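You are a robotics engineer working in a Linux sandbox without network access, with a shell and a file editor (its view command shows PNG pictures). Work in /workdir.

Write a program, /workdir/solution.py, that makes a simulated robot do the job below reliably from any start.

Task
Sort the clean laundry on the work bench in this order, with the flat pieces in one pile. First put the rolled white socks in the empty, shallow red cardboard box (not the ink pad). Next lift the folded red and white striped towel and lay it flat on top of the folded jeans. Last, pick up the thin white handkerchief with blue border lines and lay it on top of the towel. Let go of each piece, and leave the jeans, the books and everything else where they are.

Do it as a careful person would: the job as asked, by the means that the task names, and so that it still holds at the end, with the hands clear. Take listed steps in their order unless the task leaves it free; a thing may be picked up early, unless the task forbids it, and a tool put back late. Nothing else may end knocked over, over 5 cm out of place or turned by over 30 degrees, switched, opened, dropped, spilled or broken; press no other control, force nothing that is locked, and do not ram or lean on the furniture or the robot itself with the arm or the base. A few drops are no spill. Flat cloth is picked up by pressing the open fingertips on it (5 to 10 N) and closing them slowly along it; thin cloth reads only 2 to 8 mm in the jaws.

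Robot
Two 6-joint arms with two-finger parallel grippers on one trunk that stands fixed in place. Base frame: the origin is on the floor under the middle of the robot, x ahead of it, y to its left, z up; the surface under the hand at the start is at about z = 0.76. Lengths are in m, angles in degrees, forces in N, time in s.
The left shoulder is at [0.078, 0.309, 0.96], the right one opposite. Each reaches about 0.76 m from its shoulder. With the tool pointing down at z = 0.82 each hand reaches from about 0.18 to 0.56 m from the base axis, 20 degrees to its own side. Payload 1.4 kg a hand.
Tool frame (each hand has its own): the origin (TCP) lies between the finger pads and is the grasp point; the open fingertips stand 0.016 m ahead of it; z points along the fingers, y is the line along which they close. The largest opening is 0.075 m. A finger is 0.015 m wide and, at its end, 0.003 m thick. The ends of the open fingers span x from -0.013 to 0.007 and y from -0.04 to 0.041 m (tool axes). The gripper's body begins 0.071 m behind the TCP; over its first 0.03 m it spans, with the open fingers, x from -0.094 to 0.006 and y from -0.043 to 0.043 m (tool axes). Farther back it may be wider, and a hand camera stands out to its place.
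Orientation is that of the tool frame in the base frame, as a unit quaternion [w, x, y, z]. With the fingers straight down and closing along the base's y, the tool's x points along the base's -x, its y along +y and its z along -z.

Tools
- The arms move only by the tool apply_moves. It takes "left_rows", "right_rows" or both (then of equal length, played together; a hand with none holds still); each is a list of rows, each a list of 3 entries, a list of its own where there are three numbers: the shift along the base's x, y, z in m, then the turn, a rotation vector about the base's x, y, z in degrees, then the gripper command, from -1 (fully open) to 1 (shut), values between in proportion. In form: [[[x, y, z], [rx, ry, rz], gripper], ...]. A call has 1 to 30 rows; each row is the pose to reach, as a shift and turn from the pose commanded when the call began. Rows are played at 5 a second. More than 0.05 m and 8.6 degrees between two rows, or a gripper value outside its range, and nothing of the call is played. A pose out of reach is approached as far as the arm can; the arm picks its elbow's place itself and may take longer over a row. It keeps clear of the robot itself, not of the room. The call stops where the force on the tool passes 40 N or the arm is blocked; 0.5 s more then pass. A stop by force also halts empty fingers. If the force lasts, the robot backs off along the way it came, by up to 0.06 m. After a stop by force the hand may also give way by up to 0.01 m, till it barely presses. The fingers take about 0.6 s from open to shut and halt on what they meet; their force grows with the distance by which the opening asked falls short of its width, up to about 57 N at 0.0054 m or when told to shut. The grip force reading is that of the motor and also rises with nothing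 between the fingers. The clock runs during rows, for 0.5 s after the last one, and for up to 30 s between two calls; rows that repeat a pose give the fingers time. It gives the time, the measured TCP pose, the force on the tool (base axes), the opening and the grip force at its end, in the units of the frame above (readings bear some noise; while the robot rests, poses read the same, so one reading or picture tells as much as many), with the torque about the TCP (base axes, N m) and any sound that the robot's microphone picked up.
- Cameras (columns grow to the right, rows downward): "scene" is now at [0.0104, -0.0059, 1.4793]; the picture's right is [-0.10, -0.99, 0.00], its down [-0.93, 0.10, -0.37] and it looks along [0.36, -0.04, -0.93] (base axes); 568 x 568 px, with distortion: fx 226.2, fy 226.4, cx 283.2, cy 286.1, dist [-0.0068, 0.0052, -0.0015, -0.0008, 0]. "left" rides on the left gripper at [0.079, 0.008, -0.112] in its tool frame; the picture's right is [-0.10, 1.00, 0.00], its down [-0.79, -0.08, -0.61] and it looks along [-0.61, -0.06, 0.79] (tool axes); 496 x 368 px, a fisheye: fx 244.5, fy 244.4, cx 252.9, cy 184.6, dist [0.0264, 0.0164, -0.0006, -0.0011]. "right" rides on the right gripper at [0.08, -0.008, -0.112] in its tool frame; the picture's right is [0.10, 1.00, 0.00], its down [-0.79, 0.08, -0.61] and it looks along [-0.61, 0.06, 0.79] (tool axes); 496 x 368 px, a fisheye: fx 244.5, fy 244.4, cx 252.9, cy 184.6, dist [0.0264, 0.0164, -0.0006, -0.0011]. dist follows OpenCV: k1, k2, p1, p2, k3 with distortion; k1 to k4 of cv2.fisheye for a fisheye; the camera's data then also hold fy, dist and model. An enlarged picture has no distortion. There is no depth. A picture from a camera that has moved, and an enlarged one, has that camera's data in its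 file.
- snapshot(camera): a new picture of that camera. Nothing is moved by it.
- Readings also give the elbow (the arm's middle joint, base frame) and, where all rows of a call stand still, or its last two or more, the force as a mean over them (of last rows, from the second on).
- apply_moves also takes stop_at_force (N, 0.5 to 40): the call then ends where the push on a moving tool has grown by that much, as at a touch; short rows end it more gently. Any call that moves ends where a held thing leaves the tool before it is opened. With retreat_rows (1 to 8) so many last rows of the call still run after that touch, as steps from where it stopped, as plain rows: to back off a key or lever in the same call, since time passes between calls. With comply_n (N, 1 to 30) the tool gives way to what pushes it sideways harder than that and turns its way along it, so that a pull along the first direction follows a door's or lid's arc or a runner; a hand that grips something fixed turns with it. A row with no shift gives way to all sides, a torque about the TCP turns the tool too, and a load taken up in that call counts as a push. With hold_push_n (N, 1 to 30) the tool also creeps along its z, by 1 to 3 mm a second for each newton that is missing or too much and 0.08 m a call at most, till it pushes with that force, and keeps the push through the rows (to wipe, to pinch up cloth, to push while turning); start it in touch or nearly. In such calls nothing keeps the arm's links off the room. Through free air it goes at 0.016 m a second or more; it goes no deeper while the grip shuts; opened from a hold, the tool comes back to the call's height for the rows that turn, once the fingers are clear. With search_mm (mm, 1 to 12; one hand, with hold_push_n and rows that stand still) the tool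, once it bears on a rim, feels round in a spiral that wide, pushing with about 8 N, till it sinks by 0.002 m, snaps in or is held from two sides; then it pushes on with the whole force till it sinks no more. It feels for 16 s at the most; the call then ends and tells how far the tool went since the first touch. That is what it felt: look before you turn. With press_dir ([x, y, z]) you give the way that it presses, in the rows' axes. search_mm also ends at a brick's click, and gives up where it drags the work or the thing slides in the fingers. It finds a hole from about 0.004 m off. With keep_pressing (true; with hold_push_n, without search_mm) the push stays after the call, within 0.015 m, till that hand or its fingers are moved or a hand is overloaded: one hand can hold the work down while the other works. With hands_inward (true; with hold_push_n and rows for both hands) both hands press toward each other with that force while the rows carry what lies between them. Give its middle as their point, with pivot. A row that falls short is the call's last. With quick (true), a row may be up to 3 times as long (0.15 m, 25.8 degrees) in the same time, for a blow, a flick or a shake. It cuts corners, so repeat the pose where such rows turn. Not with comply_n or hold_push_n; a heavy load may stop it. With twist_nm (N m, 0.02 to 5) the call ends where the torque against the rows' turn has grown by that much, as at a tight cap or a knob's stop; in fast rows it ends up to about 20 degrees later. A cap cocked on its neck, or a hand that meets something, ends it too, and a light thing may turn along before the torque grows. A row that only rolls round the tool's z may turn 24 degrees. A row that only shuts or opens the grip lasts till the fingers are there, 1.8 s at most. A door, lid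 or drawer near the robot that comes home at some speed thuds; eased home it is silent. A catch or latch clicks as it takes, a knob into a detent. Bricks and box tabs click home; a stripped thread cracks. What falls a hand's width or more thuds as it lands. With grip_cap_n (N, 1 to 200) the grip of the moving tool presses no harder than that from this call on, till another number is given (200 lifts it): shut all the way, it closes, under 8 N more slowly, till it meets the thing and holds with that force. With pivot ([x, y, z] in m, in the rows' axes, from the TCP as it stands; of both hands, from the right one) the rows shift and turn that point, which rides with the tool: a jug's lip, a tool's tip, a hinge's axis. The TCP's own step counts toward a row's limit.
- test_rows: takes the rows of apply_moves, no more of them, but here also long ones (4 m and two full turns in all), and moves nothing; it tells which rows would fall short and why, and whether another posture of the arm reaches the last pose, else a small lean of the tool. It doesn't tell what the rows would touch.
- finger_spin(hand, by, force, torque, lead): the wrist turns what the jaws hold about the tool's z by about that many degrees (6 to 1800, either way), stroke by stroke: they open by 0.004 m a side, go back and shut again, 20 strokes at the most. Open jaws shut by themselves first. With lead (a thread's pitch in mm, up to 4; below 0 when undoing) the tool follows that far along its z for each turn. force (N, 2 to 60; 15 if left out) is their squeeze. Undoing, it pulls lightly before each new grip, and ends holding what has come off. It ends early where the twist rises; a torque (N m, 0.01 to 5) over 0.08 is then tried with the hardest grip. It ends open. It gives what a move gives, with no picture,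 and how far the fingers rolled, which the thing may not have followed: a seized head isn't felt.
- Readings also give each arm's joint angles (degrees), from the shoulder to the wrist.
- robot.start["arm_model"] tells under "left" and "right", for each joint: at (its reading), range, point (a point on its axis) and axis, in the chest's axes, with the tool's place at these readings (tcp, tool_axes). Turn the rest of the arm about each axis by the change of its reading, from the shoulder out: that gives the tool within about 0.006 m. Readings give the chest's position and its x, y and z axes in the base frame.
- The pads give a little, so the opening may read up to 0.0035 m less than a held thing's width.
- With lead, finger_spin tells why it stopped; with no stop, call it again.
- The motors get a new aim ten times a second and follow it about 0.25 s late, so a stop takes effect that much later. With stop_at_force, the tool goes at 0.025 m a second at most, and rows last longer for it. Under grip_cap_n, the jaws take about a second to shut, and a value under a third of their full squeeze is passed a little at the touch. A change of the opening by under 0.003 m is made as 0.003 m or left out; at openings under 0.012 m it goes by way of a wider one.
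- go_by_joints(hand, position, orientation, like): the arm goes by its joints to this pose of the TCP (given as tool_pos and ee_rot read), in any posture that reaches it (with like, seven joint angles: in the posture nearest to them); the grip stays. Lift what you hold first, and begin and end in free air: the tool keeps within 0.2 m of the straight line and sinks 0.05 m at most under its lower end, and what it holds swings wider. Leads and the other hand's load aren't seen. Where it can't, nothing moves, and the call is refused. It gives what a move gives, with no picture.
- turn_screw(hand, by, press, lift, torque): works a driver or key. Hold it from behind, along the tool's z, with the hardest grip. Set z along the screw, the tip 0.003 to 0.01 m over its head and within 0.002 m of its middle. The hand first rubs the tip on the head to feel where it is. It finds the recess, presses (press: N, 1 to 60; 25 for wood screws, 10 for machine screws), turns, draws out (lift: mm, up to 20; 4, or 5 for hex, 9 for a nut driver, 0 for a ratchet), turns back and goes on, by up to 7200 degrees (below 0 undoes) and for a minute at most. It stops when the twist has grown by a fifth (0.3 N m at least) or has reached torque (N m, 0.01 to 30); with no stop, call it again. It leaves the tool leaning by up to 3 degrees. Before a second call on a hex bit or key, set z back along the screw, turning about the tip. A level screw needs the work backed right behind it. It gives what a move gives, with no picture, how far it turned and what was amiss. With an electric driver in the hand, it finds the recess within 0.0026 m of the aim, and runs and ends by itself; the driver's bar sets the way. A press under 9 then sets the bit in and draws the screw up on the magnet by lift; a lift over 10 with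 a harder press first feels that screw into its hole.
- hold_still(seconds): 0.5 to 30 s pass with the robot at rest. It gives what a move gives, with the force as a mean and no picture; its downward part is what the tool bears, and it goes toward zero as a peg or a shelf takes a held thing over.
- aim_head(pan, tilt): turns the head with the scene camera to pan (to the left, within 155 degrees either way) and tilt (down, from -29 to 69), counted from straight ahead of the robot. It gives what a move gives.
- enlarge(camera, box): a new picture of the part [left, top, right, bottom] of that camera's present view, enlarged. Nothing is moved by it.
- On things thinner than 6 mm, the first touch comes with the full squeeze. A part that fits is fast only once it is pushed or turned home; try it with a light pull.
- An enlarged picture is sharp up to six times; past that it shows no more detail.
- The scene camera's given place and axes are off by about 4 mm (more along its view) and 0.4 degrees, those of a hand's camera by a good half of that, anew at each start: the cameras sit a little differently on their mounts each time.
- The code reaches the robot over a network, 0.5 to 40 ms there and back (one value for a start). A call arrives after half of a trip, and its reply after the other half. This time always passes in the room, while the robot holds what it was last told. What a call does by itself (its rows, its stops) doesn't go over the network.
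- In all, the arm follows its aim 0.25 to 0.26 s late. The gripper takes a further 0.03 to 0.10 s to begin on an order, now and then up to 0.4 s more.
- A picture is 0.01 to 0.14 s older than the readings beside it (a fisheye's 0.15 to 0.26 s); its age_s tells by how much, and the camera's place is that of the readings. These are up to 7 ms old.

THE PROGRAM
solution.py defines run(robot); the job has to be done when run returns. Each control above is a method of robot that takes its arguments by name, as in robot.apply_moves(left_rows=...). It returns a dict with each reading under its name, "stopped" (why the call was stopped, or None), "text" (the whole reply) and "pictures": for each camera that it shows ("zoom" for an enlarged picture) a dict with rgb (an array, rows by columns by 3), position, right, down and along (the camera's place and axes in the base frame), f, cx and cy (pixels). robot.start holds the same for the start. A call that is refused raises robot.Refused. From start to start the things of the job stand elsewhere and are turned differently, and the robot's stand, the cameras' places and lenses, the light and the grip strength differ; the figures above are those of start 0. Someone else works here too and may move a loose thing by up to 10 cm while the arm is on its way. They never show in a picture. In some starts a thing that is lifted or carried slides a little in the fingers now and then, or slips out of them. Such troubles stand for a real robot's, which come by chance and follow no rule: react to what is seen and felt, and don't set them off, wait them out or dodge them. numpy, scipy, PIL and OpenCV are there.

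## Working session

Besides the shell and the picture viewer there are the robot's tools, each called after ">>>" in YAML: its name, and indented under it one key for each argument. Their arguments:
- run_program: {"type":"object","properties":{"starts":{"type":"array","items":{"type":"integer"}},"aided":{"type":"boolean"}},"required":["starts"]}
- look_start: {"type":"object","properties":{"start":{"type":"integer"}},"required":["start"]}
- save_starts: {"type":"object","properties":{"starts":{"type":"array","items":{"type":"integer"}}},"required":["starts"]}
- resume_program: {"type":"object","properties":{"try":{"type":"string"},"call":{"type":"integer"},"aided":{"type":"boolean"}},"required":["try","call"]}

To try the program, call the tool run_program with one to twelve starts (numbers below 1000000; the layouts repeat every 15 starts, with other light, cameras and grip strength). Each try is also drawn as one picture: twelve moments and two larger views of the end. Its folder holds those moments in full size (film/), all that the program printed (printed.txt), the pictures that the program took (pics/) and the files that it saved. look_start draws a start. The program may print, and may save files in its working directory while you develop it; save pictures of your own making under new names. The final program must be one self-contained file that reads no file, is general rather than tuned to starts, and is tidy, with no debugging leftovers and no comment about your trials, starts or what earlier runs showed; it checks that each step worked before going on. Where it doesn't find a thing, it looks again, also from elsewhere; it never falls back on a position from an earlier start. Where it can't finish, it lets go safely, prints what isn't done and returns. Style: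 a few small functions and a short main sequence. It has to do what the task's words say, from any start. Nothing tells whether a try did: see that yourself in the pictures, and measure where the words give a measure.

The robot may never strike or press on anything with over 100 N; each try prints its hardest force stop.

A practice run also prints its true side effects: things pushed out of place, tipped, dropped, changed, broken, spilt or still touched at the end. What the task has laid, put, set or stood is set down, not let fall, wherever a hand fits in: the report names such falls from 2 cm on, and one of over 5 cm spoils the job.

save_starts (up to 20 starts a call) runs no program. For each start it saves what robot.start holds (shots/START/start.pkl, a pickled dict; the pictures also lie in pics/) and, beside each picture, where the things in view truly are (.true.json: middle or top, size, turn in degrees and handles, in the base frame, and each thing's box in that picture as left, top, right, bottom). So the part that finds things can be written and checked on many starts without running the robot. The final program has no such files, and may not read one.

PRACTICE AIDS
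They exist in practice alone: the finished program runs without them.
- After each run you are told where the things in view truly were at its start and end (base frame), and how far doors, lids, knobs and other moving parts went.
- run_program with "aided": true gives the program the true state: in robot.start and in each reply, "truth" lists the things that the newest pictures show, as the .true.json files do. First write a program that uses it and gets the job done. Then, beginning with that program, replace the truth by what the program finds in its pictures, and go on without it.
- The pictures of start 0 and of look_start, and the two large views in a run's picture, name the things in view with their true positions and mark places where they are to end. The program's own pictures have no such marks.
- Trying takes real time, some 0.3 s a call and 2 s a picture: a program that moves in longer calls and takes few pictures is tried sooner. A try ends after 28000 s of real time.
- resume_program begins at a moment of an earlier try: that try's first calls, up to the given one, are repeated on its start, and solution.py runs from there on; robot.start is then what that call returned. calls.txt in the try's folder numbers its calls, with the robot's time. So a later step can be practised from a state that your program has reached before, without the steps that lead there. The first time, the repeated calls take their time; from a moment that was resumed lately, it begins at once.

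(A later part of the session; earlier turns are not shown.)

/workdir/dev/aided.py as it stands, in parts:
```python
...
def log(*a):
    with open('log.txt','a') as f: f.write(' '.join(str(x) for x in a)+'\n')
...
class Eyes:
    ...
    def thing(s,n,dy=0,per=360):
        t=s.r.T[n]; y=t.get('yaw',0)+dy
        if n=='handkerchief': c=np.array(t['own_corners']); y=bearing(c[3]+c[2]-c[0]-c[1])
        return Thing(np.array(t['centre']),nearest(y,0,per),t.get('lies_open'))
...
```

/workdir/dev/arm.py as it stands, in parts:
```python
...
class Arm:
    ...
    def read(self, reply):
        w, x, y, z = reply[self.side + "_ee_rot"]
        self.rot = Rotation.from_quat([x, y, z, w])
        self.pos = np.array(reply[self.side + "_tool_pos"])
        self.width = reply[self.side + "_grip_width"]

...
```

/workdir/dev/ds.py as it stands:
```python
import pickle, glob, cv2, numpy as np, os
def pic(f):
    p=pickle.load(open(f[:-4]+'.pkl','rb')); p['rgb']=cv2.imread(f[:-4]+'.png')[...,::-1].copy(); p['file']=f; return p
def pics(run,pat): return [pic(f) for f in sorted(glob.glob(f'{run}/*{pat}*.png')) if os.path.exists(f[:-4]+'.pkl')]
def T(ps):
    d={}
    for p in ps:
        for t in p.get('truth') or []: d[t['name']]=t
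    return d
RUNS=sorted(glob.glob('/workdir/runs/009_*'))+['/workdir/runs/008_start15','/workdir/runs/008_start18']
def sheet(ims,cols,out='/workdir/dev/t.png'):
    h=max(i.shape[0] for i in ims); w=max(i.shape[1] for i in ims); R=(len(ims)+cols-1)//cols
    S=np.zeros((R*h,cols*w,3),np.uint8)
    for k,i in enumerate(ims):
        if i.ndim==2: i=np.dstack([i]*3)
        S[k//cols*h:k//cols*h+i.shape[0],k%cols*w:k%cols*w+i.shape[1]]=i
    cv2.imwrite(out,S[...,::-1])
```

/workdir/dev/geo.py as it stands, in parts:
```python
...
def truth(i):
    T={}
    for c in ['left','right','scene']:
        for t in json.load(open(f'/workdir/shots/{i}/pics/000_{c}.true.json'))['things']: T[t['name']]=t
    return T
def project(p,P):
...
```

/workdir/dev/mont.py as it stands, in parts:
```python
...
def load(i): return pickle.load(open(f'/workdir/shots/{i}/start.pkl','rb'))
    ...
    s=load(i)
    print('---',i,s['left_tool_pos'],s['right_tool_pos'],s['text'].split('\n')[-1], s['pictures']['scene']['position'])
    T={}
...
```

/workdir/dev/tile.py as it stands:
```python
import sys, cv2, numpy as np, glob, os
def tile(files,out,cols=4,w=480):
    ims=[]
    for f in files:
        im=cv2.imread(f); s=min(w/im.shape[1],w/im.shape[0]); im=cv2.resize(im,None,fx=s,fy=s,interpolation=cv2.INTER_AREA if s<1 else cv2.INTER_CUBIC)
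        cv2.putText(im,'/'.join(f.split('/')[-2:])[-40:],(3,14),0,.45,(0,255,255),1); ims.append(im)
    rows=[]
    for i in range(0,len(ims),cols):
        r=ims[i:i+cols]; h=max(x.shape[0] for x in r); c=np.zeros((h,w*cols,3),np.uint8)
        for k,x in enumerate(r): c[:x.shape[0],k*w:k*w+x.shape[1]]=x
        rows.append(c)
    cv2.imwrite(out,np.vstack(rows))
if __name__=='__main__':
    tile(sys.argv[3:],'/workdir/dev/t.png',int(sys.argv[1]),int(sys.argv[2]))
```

View /workdir/dev/t.png

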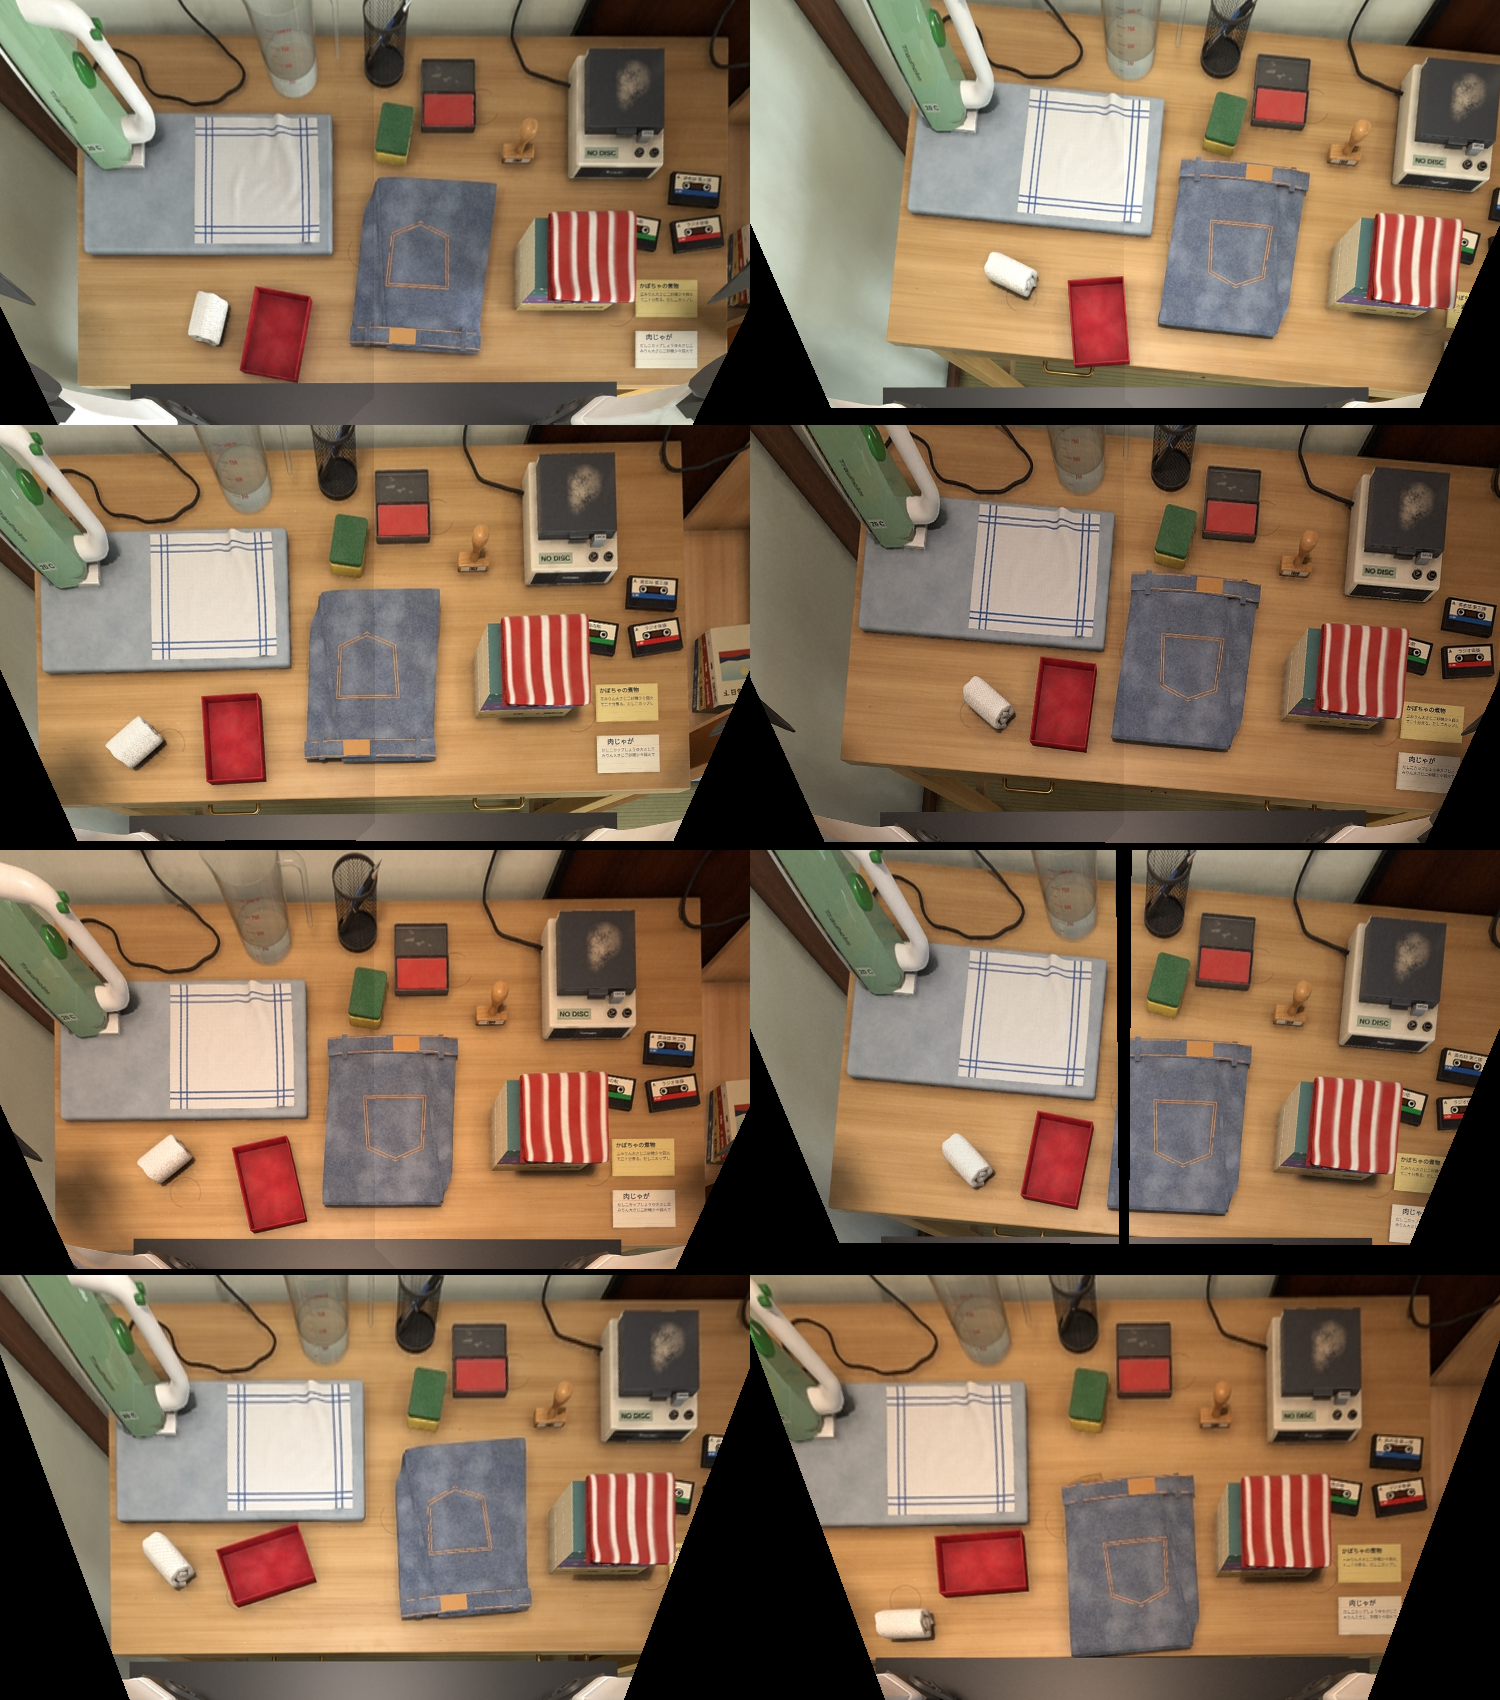

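```bash
cd /workdir/dev; cat > p2.py <<'EOF'
from ds import *; from geo import project, load, truth
np.set_printoptions(precision=2,suppress=True,linewidth=220)
def samp(p,c,r,z=None):
    X,Y=np.meshgrid(np.linspace(-r,r,25),np.linspace(-r,r,25)); P=np.dstack([X+c[0],Y+c[1],X*0+(c[2] if z is None else z)])
    uv=project(p,P).astype(np.float32)
    if uv.min()<0 or uv.max()>567: return None
    return cv2.remap(cv2.GaussianBlur(p['rgb'],(0,0),.8),uv[...,0],uv[...,1],cv2.INTER_LINEAR).reshape(-1,3).astype(float)
def feat(c): c=np.log(c+4); return np.stack([c[...,1],c[...,0]-c[...,1],c[...,2]-c[...,1]],-1)
def wood(p):
    X,Y=np.meshgrid(np.arange(.25,.8,.004),np.arange(-.5,.5,.004)); uv=project(p,np.dstack([X,Y,X*0+.76])).astype(np.float32)
    c=cv2.remap(p['rgb'],uv[...,0],uv[...,1],cv2.INTER_LINEAR).reshape(-1,3).astype(float); f=feat(c)
    m=(f[:,1]>.1)&(f[:,1]<.65)&(f[:,2]<-.25); return np.median(f[m],0),m.mean()
rows={}
def add(ps,t,name):
    for p in ps:
        w,fr=wood(p); rows.setdefault('wood',[]).append(w)
        h=np.array(t['handkerchief']['centre'])
        for n,c,r,z in [('socks',t['rolled socks']['centre'],.012,.81),('box',t['red box']['top'],.03,None),('jeans',t['folded jeans']['centre'],.1,.79),('hankie',h,.05,None),('board',h+[-.03,.2,0],.03,None),('towel',t['folded tea towel']['centre'],.06,.867)]:
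            s=samp(p,c,r,z)
            if s is None: continue
            f=feat(s)-w
            if n=='towel':
                o=np.argsort(f[:,1]); rows.setdefault('tw',[]).append(np.median(f[o[:80]],0)); rows.setdefault('tr',[]).append(np.median(f[o[-250:]],0))
            else:
                rows.setdefault(n,[]).append(np.median(f,0))
                if n=='jeans': rows.setdefault('jeans5',[]).append(np.percentile(f,8,0)); rows.setdefault('jeans95',[]).append(np.percentile(f,98,0))
for r in RUNS: ps=pics(r,'zoom_s0'); add(ps,T(ps),r)
for k,v in rows.items(): v=np.array(v); print(k,len(v),'min',v.min(0),'med',np.median(v,0),'max',v.max(0))
rows={}
for i in range(20):
    try: add([load(i)['pictures']['scene']],truth(i),i)
    except KeyError as e: print(i,e)
for k,v in rows.items(): v=np.array(v); print(k,len(v),'min',v.min(0),'med',np.median(v,0),'max',v.max(0))
EOF
python3 p2.py
```

```text
wood 26 min [ 4.72  0.23 -0.51] med [ 4.89  0.3  -0.43] max [ 5.14  0.36 -0.39]
socks 14 min [ 0.41 -0.29  0.33] med [ 0.5  -0.23  0.35] max [ 0.62 -0.2   0.38]
box 14 min [-1.06  0.93  0.47] med [-1.02  0.97  0.48] max [-0.87  1.03  0.51]
hankie 14 min [ 0.34 -0.23  0.33] med [ 0.41 -0.22  0.35] max [ 0.51 -0.21  0.37]
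board 14 min [ 0.04 -0.3   0.39] med [ 0.11 -0.27  0.41] max [ 0.2  -0.26  0.43]
tw 14 min [ 0.37 -0.23  0.31] med [ 0.44 -0.18  0.33] max [ 0.51 -0.13  0.35]
tr 14 min [-0.91  0.75  0.25] med [-0.85  0.8   0.28] max [-0.8   0.82  0.28]
jeans 8 min [-0.21 -0.31  0.49] med [-0.17 -0.3   0.51] max [-0.15 -0.28  0.52]
jeans5 8 min [-0.29 -0.33  0.38] med [-0.28 -0.31  0.39] max [-0.26 -0.3   0.41]
jeans95 8 min [-0.04 -0.11  0.52] med [-0.   -0.08  0.54] max [ 0.03 -0.06  0.55]
wood 20 min [ 4.73  0.25 -0.49] med [ 4.82  0.31 -0.43] max [ 5.08  0.35 -0.33]
socks 20 min [ 0.44 -0.32  0.31] med [ 0.63 -0.25  0.35] max [ 0.72 -0.21  0.38]
box 20 min [-1.64  0.56  0.39] med [-1.02  0.98  0.46] max [-0.78  1.09  0.49]
jeans 20 min [-0.72 -0.29  0.38] med [-0.24 -0.27  0.47] max [-0.12 -0.21  0.49]
jeans5 20 min [-1.15 -0.35  0.31] med [-0.88 -0.3   0.35] max [-0.24 -0.27  0.41]
jeans95 20 min [-0.15 -0.17  0.5 ] med [ 0.01 -0.15  0.52] max [ 0.1  -0.11  0.56]
hankie 20 min [-1.14 -0.28  0.33] med [-0.36 -0.23  0.35] max [ 0.51 -0.19  0.4 ]
board 20 min [ 0.16 -0.3   0.38] med [ 0.28 -0.28  0.4 ] max [ 0.57 -0.26  0.42]
tw 20 min [-1.15 -0.24  0.29] med [ 0.34 -0.15  0.32] max [ 0.46 -0.03  0.41]
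tr 20 min [-0.89  0.26  0.22] med [-0.78  0.73  0.24] max [-0.23  0.78  0.28]
```

```bash
cd /workdir/dev; cat > p3.py <<'EOF'
import sys
from ds import *; from geo import project
RES=.002
X,Y=np.meshgrid(np.arange(.95,.15,-RES),np.arange(.7,-.7,-RES),indexing='ij')
def feat(c): c=np.log(c.astype(np.float32)+4); return np.stack([c[...,1],c[...,0]-c[...,1],c[...,2]-c[...,1]],-1)
def plan(ps,z):
    out=np.full(X.shape+(3,),np.nan,np.float32); best=np.zeros(X.shape)
    for p in ps:
        uv=project(p,np.dstack([X,Y,X*0+z])).astype(np.float32); m=np.minimum(uv.min(-1),567-uv.max(-1))
        f=feat(cv2.remap(cv2.GaussianBlur(p['rgb'].astype(np.float32),(0,0),.7),uv[...,0],uv[...,1],cv2.INTER_LINEAR))
        w=(m>0)&(f[...,1]>.1)&(f[...,1]<.65)&(f[...,2]<-.25)
        f=f-np.median(f[w],0)+[0,.23,-.35]
        out[m>best]=f[m>best]; best=np.maximum(best,m)
    return out
if __name__=='__main__':
    ims=[]
    for r,tag in [(0,'s0'),(4,'s0'),(7,'s30'),(9,'s39'),(5,'s30'),(10,'s39')]:
        f=plan(pics(RUNS[r],'zoom_'+tag),.78); L,R,B=f.transpose(2,0,1)
        im=np.zeros(X.shape+(3,),np.uint8)
        im[(B<-.22)&(R>.1)&(R<.5)]=(90,60,20)
        im[(abs(R)<.12)&(abs(B)<.12)&(L>.26)]=(255,255,255)
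        im[(R>.6)&(B>.03)]=(255,0,255); im[(R>.6)&(B<=.03)]=(255,0,0)
        im[(B-R>.1)&(L<0)&(L>-.6)]=(0,90,200)
        im[(B-R>.36)]=(0,255,255)
        ims.append(im)
    sheet(ims,2)
EOF
python3 p3.py
```

```text
(no output)
```

View /workdir/dev/t.png

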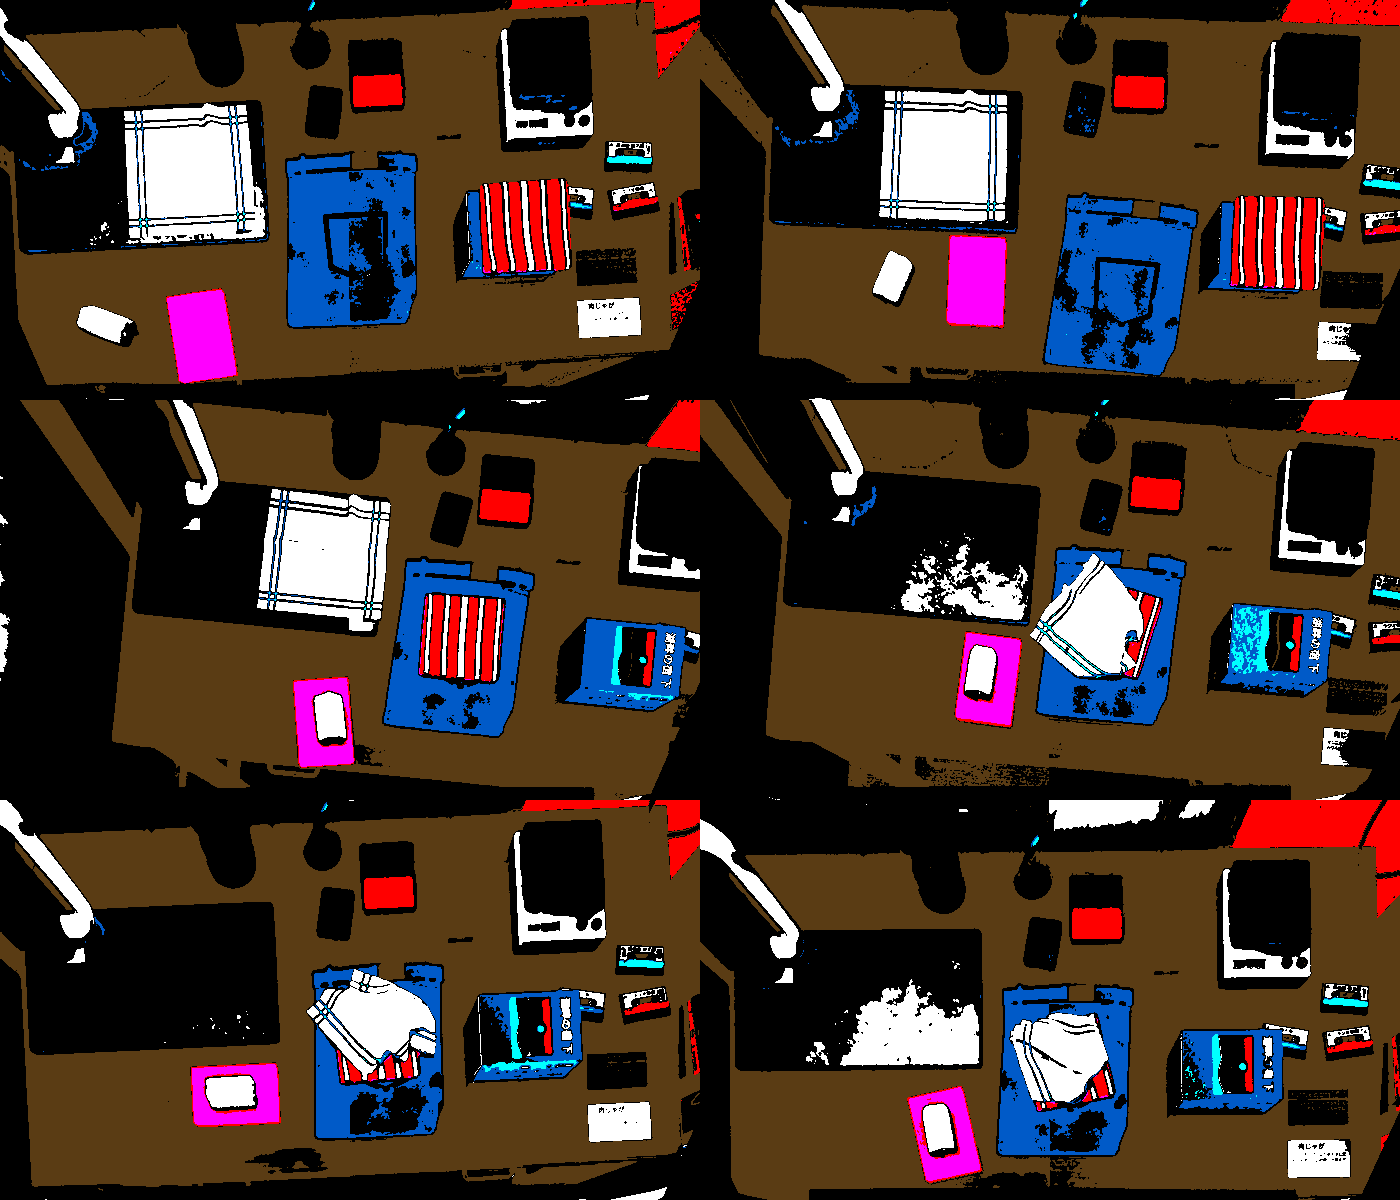

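```bash
cd /workdir; ls runs/005_start6 runs/011_start43 runs/005_start3; cat dev/r1.py; python3 dev/tile.py 3 496 runs/005_start6/02*.png runs/005_start6/04*.png runs/011_start43/03*.png runs/009_start31/04*.png runs/009_start31/05*.png runs/009_start31/06*.png runs/009_start41/05*.png runs/009_start41/06*.png runs/009_start41/07*.png
```

```text
runs/005_start3:
01_scene.pkl
01_scene.png
02_leftpre.pkl
02_leftpre.png
03_zoompre.pkl
03_zoompre.png
04_leftin.pkl
04_leftin.png
05_zoomin.pkl
05_zoomin.png
06_leftshut.pkl
06_leftshut.png
07_leftup.pkl
07_leftup.png
08_zoomup.pkl
08_zoomup.png
09_leftover.pkl
09_leftover.png
10_zoomover.pkl
10_zoomover.png
11_leftlow.pkl
11_leftlow.png
12_leftlow2.pkl
12_leftlow2.png
13_leftlow3.pkl
13_leftlow3.png
14_leftopen.pkl
14_leftopen.png
15_leftback.pkl
15_leftback.png
16_zoomend.pkl
16_zoomend.png
calls.txt
film.png
printed.txt
solution.py

runs/005_start6:
01_scene.pkl
01_scene.png
02_leftpre.pkl
02_leftpre.png
03_zoompre.pkl
03_zoompre.png
04_leftin.pkl
04_leftin.png
05_zoomin.pkl
05_zoomin.png
06_leftshut.pkl
06_leftshut.png
07_leftup.pkl
07_leftup.png
08_zoomup.pkl
08_zoomup.png
09_leftover.pkl
09_leftover.png
10_zoomover.pkl
10_zoomover.png
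11_leftlow.pkl
11_leftlow.png
12_leftlow2.pkl
12_leftlow2.png
13_leftlow3.pkl
13_leftlow3.png
14_leftopen.pkl
14_leftopen.png
15_leftback.pkl
15_leftback.png
16_zoomend.pkl
16_zoomend.png
calls.txt
film.png
printed.txt
solution.py

runs/011_start43:
01_scene_.pkl
01_scene_.png
02_zoom_back.pkl
02_zoom_back.png
03_left_back.pkl
03_left_back.png
04_zoom_pre.pkl
04_zoom_pre.png
05_left_pre.pkl
05_left_pre.png
06_zoom_in0.66.pkl
06_zoom_in0.66.png
07_left_in0.66.pkl
07_left_in0.66.png
08_zoom_in0.33.pkl
08_zoom_in0.33.png
09_left_in0.33.pkl
09_left_in0.33.png
10_zoom_in0.pkl
10_zoom_in0.png
11_left_in0.pkl
11_left_in0.png
calls.txt
film
film.png
log.txt
pics
printed.txt
solution.py
def run(robot):
    robot=Spy(robot); left=Arm(robot,'left'); eyes=Eyes(robot); left.grip=SHUT
    eyes.cam=robot.snapshot(camera='scene')['pictures']['scene']
    c=np.array([.362,-.402,.858]); yaw=-87; tip=c-heading(-5)*.067+heading(85)*.036
    rot=attitude(yaw,75,90); grasp=tip-rot.apply(UP)*TIP; back=heading(yaw)*.07
    def look(t): eyes.zoom(grasp,60,t); robot.snapshot(camera='left')
    left.go(grasp-back+UP*.04,rot); look('back')
    left.settle(grasp-back,rot,grip=-.8,rows=4); look('pre')
    for k in (.66,.33,0): left.go(grasp-back*k,rot,step=.015); look(f'in{k}')
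```

View /workdir/dev/t.png

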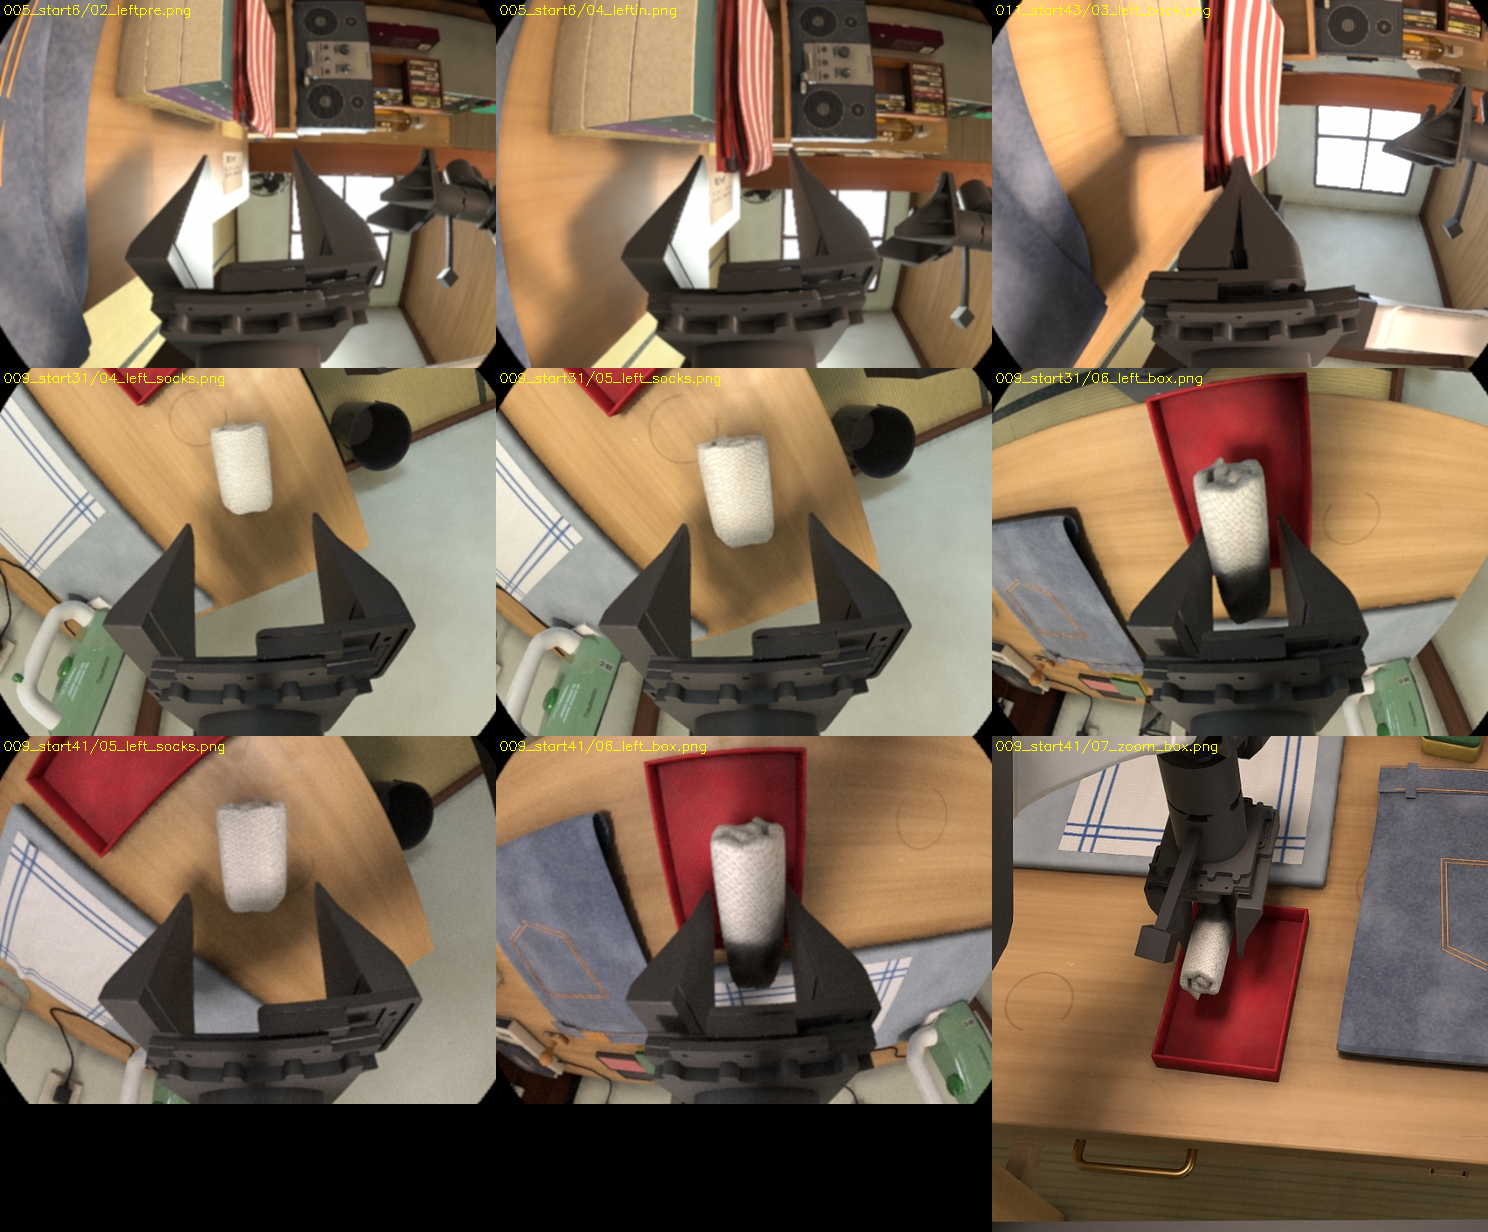

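```bash
cd /workdir/dev; cat > head.py <<'EOF'
"""Socks into the red box, towel onto the jeans, handkerchief onto the towel."""
from collections import namedtuple

import cv2
import numpy as np
from scipy.optimize import least_squares
from scipy.spatial.transform import Rotation

# Heights above the floor and sizes (m).
BENCH, BOARD, BOX_RIM, JEANS_TOP, BOOKS_TOP = 0.76, 0.778, 0.786, 0.792, 0.85
TOWEL_THICK, TOWEL_HALF, SOCKS_RADIUS, HANKIE_HALF = 0.017, 0.08, 0.03, 0.125
TIP = 0.016  # the fingertips stand this far ahead of the TCP
OPEN, SHUT = -1.0, 1.0
UP = np.array([0.0, 0.0, 1.0])

CELL = 0.002  # pictures are redrawn as a plan of the bench with cells of this size
PLAN = np.dstack(np.meshgrid(np.arange(0.12, 0.92, CELL), np.arange(-0.7, 0.7, CELL), 0.0))

Thing = namedtuple("Thing", "centre yaw length width outline")


class Setback(Exception):
    """An attempt has to be given up; the step may be tried again."""


def heading(yaw):
    return np.array([np.cos(np.radians(yaw)), np.sin(np.radians(yaw)), 0.0])


def bearing(v):
    return np.degrees(np.arctan2(v[1], v[0]))


def nearest(yaw, to, period):
    """The angle nearest to `to` that equals `yaw` modulo `period`."""
    return to + (yaw - to + period / 2) % period - period / 2


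def at_height(p, z):
    return np.array([p[0], p[1], z])


def apart(p, q):
    return np.hypot(p[0] - q[0], p[1] - q[1])


def attitude(yaw, pitch=0.0, roll=0.0):
    """Fingers down, pitched toward the heading `yaw`, then rolled about their own axis."""
    return Rotation.from_euler("ZYZ", [yaw, 180 - pitch, roll], degrees=True)
EOF
cat > see.py <<'EOF'


def project(picture, points):
    """Pixel positions of base-frame points."""
    x, y, z = ((points - picture["position"]) @ picture[axis] for axis in ("right", "down", "along"))
    radius = np.hypot(x, y) + 1e-9
    angle = np.minimum(np.arctan2(radius, z), 1.5)
    if picture.get("model") == "fisheye":
        spread = angle * np.polyval([*picture["dist"][::-1], 1], angle ** 2)
    else:
        spread = np.tan(angle)
    return np.stack([x, y], -1) * (picture["f"] * spread / radius)[..., None] + [picture["cx"], picture["cy"]]


def colours(picture):
    """Log lightness, redness and blueness, balanced on the bench's wood so that white has no tint."""
    r, g, b = cv2.split(np.log(cv2.GaussianBlur(picture["rgb"].astype(np.float32), (0, 0), 0.7) + 4))
    tones = np.dstack([g, r - g, b - g])
    wood = (g > 4.2) & (r - g > 0.15) & (r - g < 0.55) & (b - g < -0.25)
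    if not wood.any():
        raise Setback("the bench is not in view")
    return tones - np.median(tones[wood], axis=0) + np.float32([0, 0.23, -0.35])


def plan_view(pictures, z):
    """Lightness, redness and blueness of the plan's cells at height z; NaN where unseen."""
    view = np.full(PLAN.shape, np.nan, np.float32)
    for picture in pictures:
        pixels = project(picture, PLAN + UP * z).astype(np.float32)
        seen = cv2.remap(colours(picture), pixels, None, cv2.INTER_LINEAR, borderValue=[np.nan] * 3)
        view = np.where(np.isnan(view), seen, view)
    return cv2.split(view)


def patches(mask, z, join, trim):
    """The mask's patches, with gaps up to `join` bridged and parts thinner than `trim` cut off."""
    mask = mask.astype(np.uint8)
    for operation, size in ((cv2.MORPH_OPEN, 0.004), (cv2.MORPH_CLOSE, join), (cv2.MORPH_OPEN, trim)):
        disc = cv2.getStructuringElement(cv2.MORPH_ELLIPSE, (round(size / CELL) | 1,) * 2)
        mask = cv2.morphologyEx(mask, operation, disc)
    things = []
    for outline in cv2.findContours(mask, cv2.RETR_EXTERNAL, cv2.CHAIN_APPROX_NONE)[0]:
        middle, (a, b), yaw = cv2.minAreaRect(outline)
        centre = PLAN[0, 0] + at_height(np.multiply(middle, CELL), z)
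        things.append(Thing(centre, yaw + 90 * (b > a), (max(a, b) + 1) * CELL, (min(a, b) + 1) * CELL, outline))
    return things


def share(mask, thing, border=False):
    """The part of a patch, or of a band along its border, that the mask covers."""
    area = cv2.drawContours(np.zeros(mask.shape, np.uint8), [thing.outline], 0, 1, 25 if border else cv2.FILLED)
    return mask[area > 0].mean()


def best_fit(things, length, width, tolerance):
    def misfit(thing):
        return max(abs(thing.length / length - 1), abs(thing.width / width - 1))
    return min((t for t in things if misfit(t) < tolerance), key=misfit, default=None)


def find_socks(pictures):
    light, red, blue = plan_view(pictures, BENCH + SOCKS_RADIUS)
    white = (abs(red) < 0.14) & (blue > -0.17) & (blue - red < 0.05) & (light > -0.5)
    things = patches(white, BENCH + SOCKS_RADIUS, 0.008, 0.024)
    things = [t for t in things if t.centre[1] > -0.15 and share(light > 0.1, t) > 0.4 and share(red > 0.15, t, True) > 0.25]
    return best_fit(things, 0.105, 0.062, 0.35)


def find_box(pictures):
    light, red, blue = plan_view(pictures, BOX_RIM)
    return best_fit(patches((red > 0.6) & (blue > 0.02), BOX_RIM, 0.02, 0.004), 0.178, 0.12, 0.25)


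def find_jeans(pictures):
    light, red, blue = plan_view(pictures, JEANS_TOP)
    denim = (blue - red - 0.4 * light > 0.12) & (blue > 0.05) & (abs(red + 0.05) < 0.13) & (light > -0.7)
    return best_fit(patches(denim, JEANS_TOP, 0.006, 0.014), 0.34, 0.255, 0.2)


def find_towel(pictures, z):
    light, red, blue = plan_view(pictures, z + TOWEL_THICK)
    things = patches((red > 0.55) & (blue < 0.03) & (light > -1.25), z + TOWEL_THICK / 2, 0.022, 0.03)
    return best_fit([t for t in things if share(light > 0, t) > 0.08], 0.162, 0.156, 0.2)


def find_hankie(pictures, z=BOARD):
    light, red, blue = plan_view(pictures, z)
    white = (abs(red) < 0.12) & (blue > -0.12) & (light - 2 * np.maximum(blue - red, 0) > 0.22)
    lines = cv2.morphologyEx(np.nan_to_num(blue - red).clip(0), cv2.MORPH_TOPHAT, np.ones((7, 7))) > 0.1
    things = [t for t in patches(white, z, 0.012, 0.024) if t.width > 0.06 and share(lines, t) > 0.02]
    return max(things, key=lambda t: cv2.contourArea(t.outline), default=None)
EOF
cat > ev.py <<'EOF'
import sys
from ds import *
exec(open('/workdir/dev/head.py').read()+open('/workdir/dev/see.py').read())
def show(t,c,yaw,per):
    if t is None: return '   --- none ---          '
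    e=(t.centre-c)*1000; return f'{e[0]:4.0f}{e[1]:4.0f} y{nearest(t.yaw-yaw,0,per):4.0f} {t.length*1000:3.0f}x{t.width*1000:3.0f} |'
def hy(t): c=np.array(t['own_corners']); return bearing(c[3]+c[2]-c[0]-c[1])
if __name__=='__main__':
  for tag in sys.argv[1:]:
    print(tag,'   socks | box | jeans | towel | hankie')
    for r in RUNS:
        ps=pics(r,tag)
        if not ps: continue
        t=T(pics(r,'zoom_s0')+ps); s,b,j,w,h=[t[n] for n in('rolled socks','red box','folded jeans','folded tea towel','handkerchief')]
        print(r[-2:],show(find_socks(ps),s['centre'],s['yaw'],180),show(find_box(ps),b['top'],b['yaw']+90,180),show(find_jeans(ps),j['centre'],j['yaw']+90,180),show(find_towel(ps,w['foot_top_z'][1]-.017),w['centre'],w['yaw'],90),show(find_hankie(ps,h['centre'][2]),h['centre'],hy(h),90))
EOF
time python3 ev.py zoom_s0 zoom_s2 zoom_s39
```

```text
zoom_s0    socks | box | jeans | towel | hankie
31    8   2 y   0 119x 59 |   -2  -4 y  -0 176x116 |   -7  -5 y  -3 339x254 |   -6   2 y   1 159x157 |    6  -2 y  -0 258x252 |
32   -1   8 y  -0 112x 63 |   -4   2 y   0 171x118 |   -9   5 y  -2 340x254 |   -7  18 y  -1 158x145 |    1   4 y  -1 252x250 |
34   -3   6 y   1 114x 62 |   -9   1 y  -0 170x116 |  -21 -32 y   4 330x220 |  -10  11 y  -2 161x142 |   -4   3 y  -0 256x251 |
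35    8   9 y   0 119x 58 |   -1   4 y  -1 173x116 |    --- none ---             -2  10 y   0 159x157 |    7   8 y  -0 259x252 |
36    8   1 y  -0 100x 64 |    1  -2 y  -0 176x113 |   -3  -2 y  -3 342x258 |   -0   8 y  -1 160x147 |    7  -2 y  -0 255x251 |
37    --- none ---             -5   2 y   0 172x118 |   -7   2 y  -2 340x254 |   -4   7 y   1 159x157 |    2   7 y   0 259x253 |
38    4  -0 y  -1 102x 69 |    1   1 y   0 170x116 |    1   7 y  -2 340x255 |    1  14 y   0 156x146 |    6   7 y   0 252x250 |
39   -2  -1 y   0 108x 59 |   -9  -1 y   0 173x110 |  -15   3 y  -2 338x253 |  -12   7 y   2 157x133 |   -7  -1 y  -0 253x249 |
40  -14   6 y   1  96x 74 |  -12   3 y   0 173x115 |  -12   9 y  -2 340x256 |  -10  11 y   1 158x156 |   -6   9 y   1 258x252 |
41   -5  10 y   0 111x 59 |   -7   3 y   1 173x113 |  -11   6 y  -3 338x254 |   -6  16 y  -3 158x141 |  -20   8 y  -0 249x218 |
42    --- none ---            -10  -5 y  -0 172x112 |  -15  -5 y  -3 336x254 |  -13   6 y  -1 160x148 |   -6  -3 y   0 257x251 |
43   -2   6 y   3 114x 59 |   -4  -3 y  -0 173x114 |   -8 -19 y  -1 338x239 |   -6   0 y  -2 162x156 |    4  -2 y  -0 259x252 |
15   -2  10 y  -0 119x 58 |   -5   3 y   0 166x117 |   -7   8 y  -3 338x256 |   -7  15 y   0 156x146 |    --- none ---          
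18    --- none ---              5   7 y  -0 171x118 |    1   3 y  -3 345x257 |    3  10 y  -1 160x146 |    --- none ---          
zoom_s2    socks | box | jeans | towel | hankie
31    --- none ---             -2  -3 y  -0 175x115 |   -7  -5 y  -3 339x254 |   -7   4 y   1 158x141 |   20  -1 y  -0 252x220 |
32    8   5 y  -0  97x 64 |   -4   2 y   0 170x117 |   -9   4 y  -2 340x254 |   -7  11 y   1 157x135 |    1   4 y  -1 252x249 |
34    --- none ---             -9   1 y  -0 170x116 |  -14 -20 y  -0 336x223 |  -13   4 y   1 158x128 |   -6   3 y  -1 252x250 |
35    --- none ---             -0   5 y  -1 172x115 |    --- none ---              --- none ---             22  10 y   0 252x216 |
36   11   3 y  -0 104x 58 |    1  -3 y  -0 175x113 |   -3  -2 y  -2 342x258 |    0   6 y   0 160x140 |    7  -2 y  -0 254x251 |
37    --- none ---             -6   2 y   1 171x117 |   -7   2 y  -2 340x254 |   -6  11 y   1 159x141 |    --- none ---          
38    8  -1 y   0  98x 64 |    1   1 y   1 171x115 |    1   7 y  -2 340x255 |   -1  12 y   1 158x141 |    6   7 y   0 252x250 |
39    1  -4 y   0 102x 58 |   -9  -1 y   0 173x109 |  -15   3 y  -2 338x253 |  -12  11 y   1 157x140 |   10  -3 y  -1 248x211 |
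40    --- none ---            -12   3 y   0 173x115 |  -12   8 y  -2 340x254 |  -14  13 y   1 159x140 |   -6   8 y   0 250x182 |
41    4   8 y  -0 100x 57 |   -7   3 y   1 173x112 |  -11   6 y  -3 338x253 |   -9   8 y  -0 156x129 |  -21   8 y  -0 249x217 |
42    --- none ---            -10  -6 y  -0 171x112 |  -15  -5 y  -3 336x254 |  -16   3 y   1 159x140 |   -5  -5 y  -1 256x248 |
43    --- none ---             -4  -3 y  -0 173x114 |   -7 -23 y   1 338x238 |  -13  -8 y   1 161x142 |    2  -2 y  -0 253x252 |
15    --- none ---             -7   2 y   0 166x116 |   -6   8 y  -3 339x257 |   -9  12 y   2 157x141 |    --- none ---          
18    --- none ---              5   7 y   0 171x117 |    1   3 y  -3 345x257 |    2   3 y   1 162x126 |    --- none ---          
zoom_s39    socks | box | jeans | towel | hankie
31    --- none ---             -2  -3 y  -0 175x116 |   -7  -5 y  -3 340x252 |    --- none ---              8  -8 y  35 169x151 |
32    9   5 y  -1  97x 64 |   -4   1 y   0 170x117 |  -10   5 y  -3 340x252 |    --- none ---              2   0 y -33 183x166 |
34    --- none ---             -9   1 y  -0 170x116 |  -14 -20 y  -0 336x223 |    --- none ---            -13 -15 y -30 148x112 |
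35    --- none ---             -0   4 y  -0 172x116 |    --- none ---              --- none ---              2   7 y -36 177x161 |
36   11   4 y   1 104x 58 |    0  -2 y  -0 176x113 |   -3  -2 y  -4 347x252 |    --- none ---             23  -1 y   9 205x170 |
37    --- none ---             -6   2 y   1 171x117 |   -7   2 y  -2 340x254 |    --- none ---              5  -1 y -13 135x115 |
38    8  -1 y   0  98x 63 |    1   1 y   1 171x115 |    1   7 y  -2 340x255 |    --- none ---             10   6 y   5 170x168 |
39    1  -4 y   0 102x 58 |   -9  -1 y   0 173x109 |  -15   3 y  -2 338x253 |    --- none ---              7   2 y  36 170x155 |
40  355 -75 y  -0  86x 56 |  -12   2 y   0 172x115 |  -12   8 y  -2 340x254 |    --- none ---              4   7 y   4 176x143 |
41    4   8 y  -0 100x 57 |   -7   3 y   1 173x112 |  -11   6 y  -3 340x250 |    --- none ---             -6  19 y -26 197x182 |
42    --- none ---            -10  -5 y  -0 172x112 |  -15  -5 y  -3 336x254 |    --- none ---            -13  -7 y  43 167x160 |
43    --- none ---             -4  -3 y  -0 173x114 |    --- none ---              --- none ---              3  -1 y   5 168x146 |
real	0m13.530s
user	0m10.462s
sys	0m3.915s
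```

```bash
cd /workdir/dev; cat > v1.py <<'EOF'
from ev import *
R={r[-2:]:r for r in RUNS}
def g(a,lo,hi): return (np.clip((np.nan_to_num(a)-lo)/(hi-lo),0,1)*255).astype(np.uint8).T[::-1,::-1][:,:450]
ims=[]
for k,tag in [('37','s0'),('42','s2'),('40','s2'),('15','s0')]:
    light,red,blue=plan_view(pics(R[k],'zoom_'+tag),.78)
    ims+=[g(light,-.5,.8),g(blue-red,-.15,.25),g((abs(red) < 0.14) & (blue > -0.17) & (blue - red < 0.05) & (light > -0.5),0,1),g((abs(red) < 0.12) & (blue > -0.12) & (light - 2 * np.maximum(blue - red, 0) > 0.22),0,1)]
sheet(ims,4)
EOF
python3 v1.py
```

```text
(no output)
```

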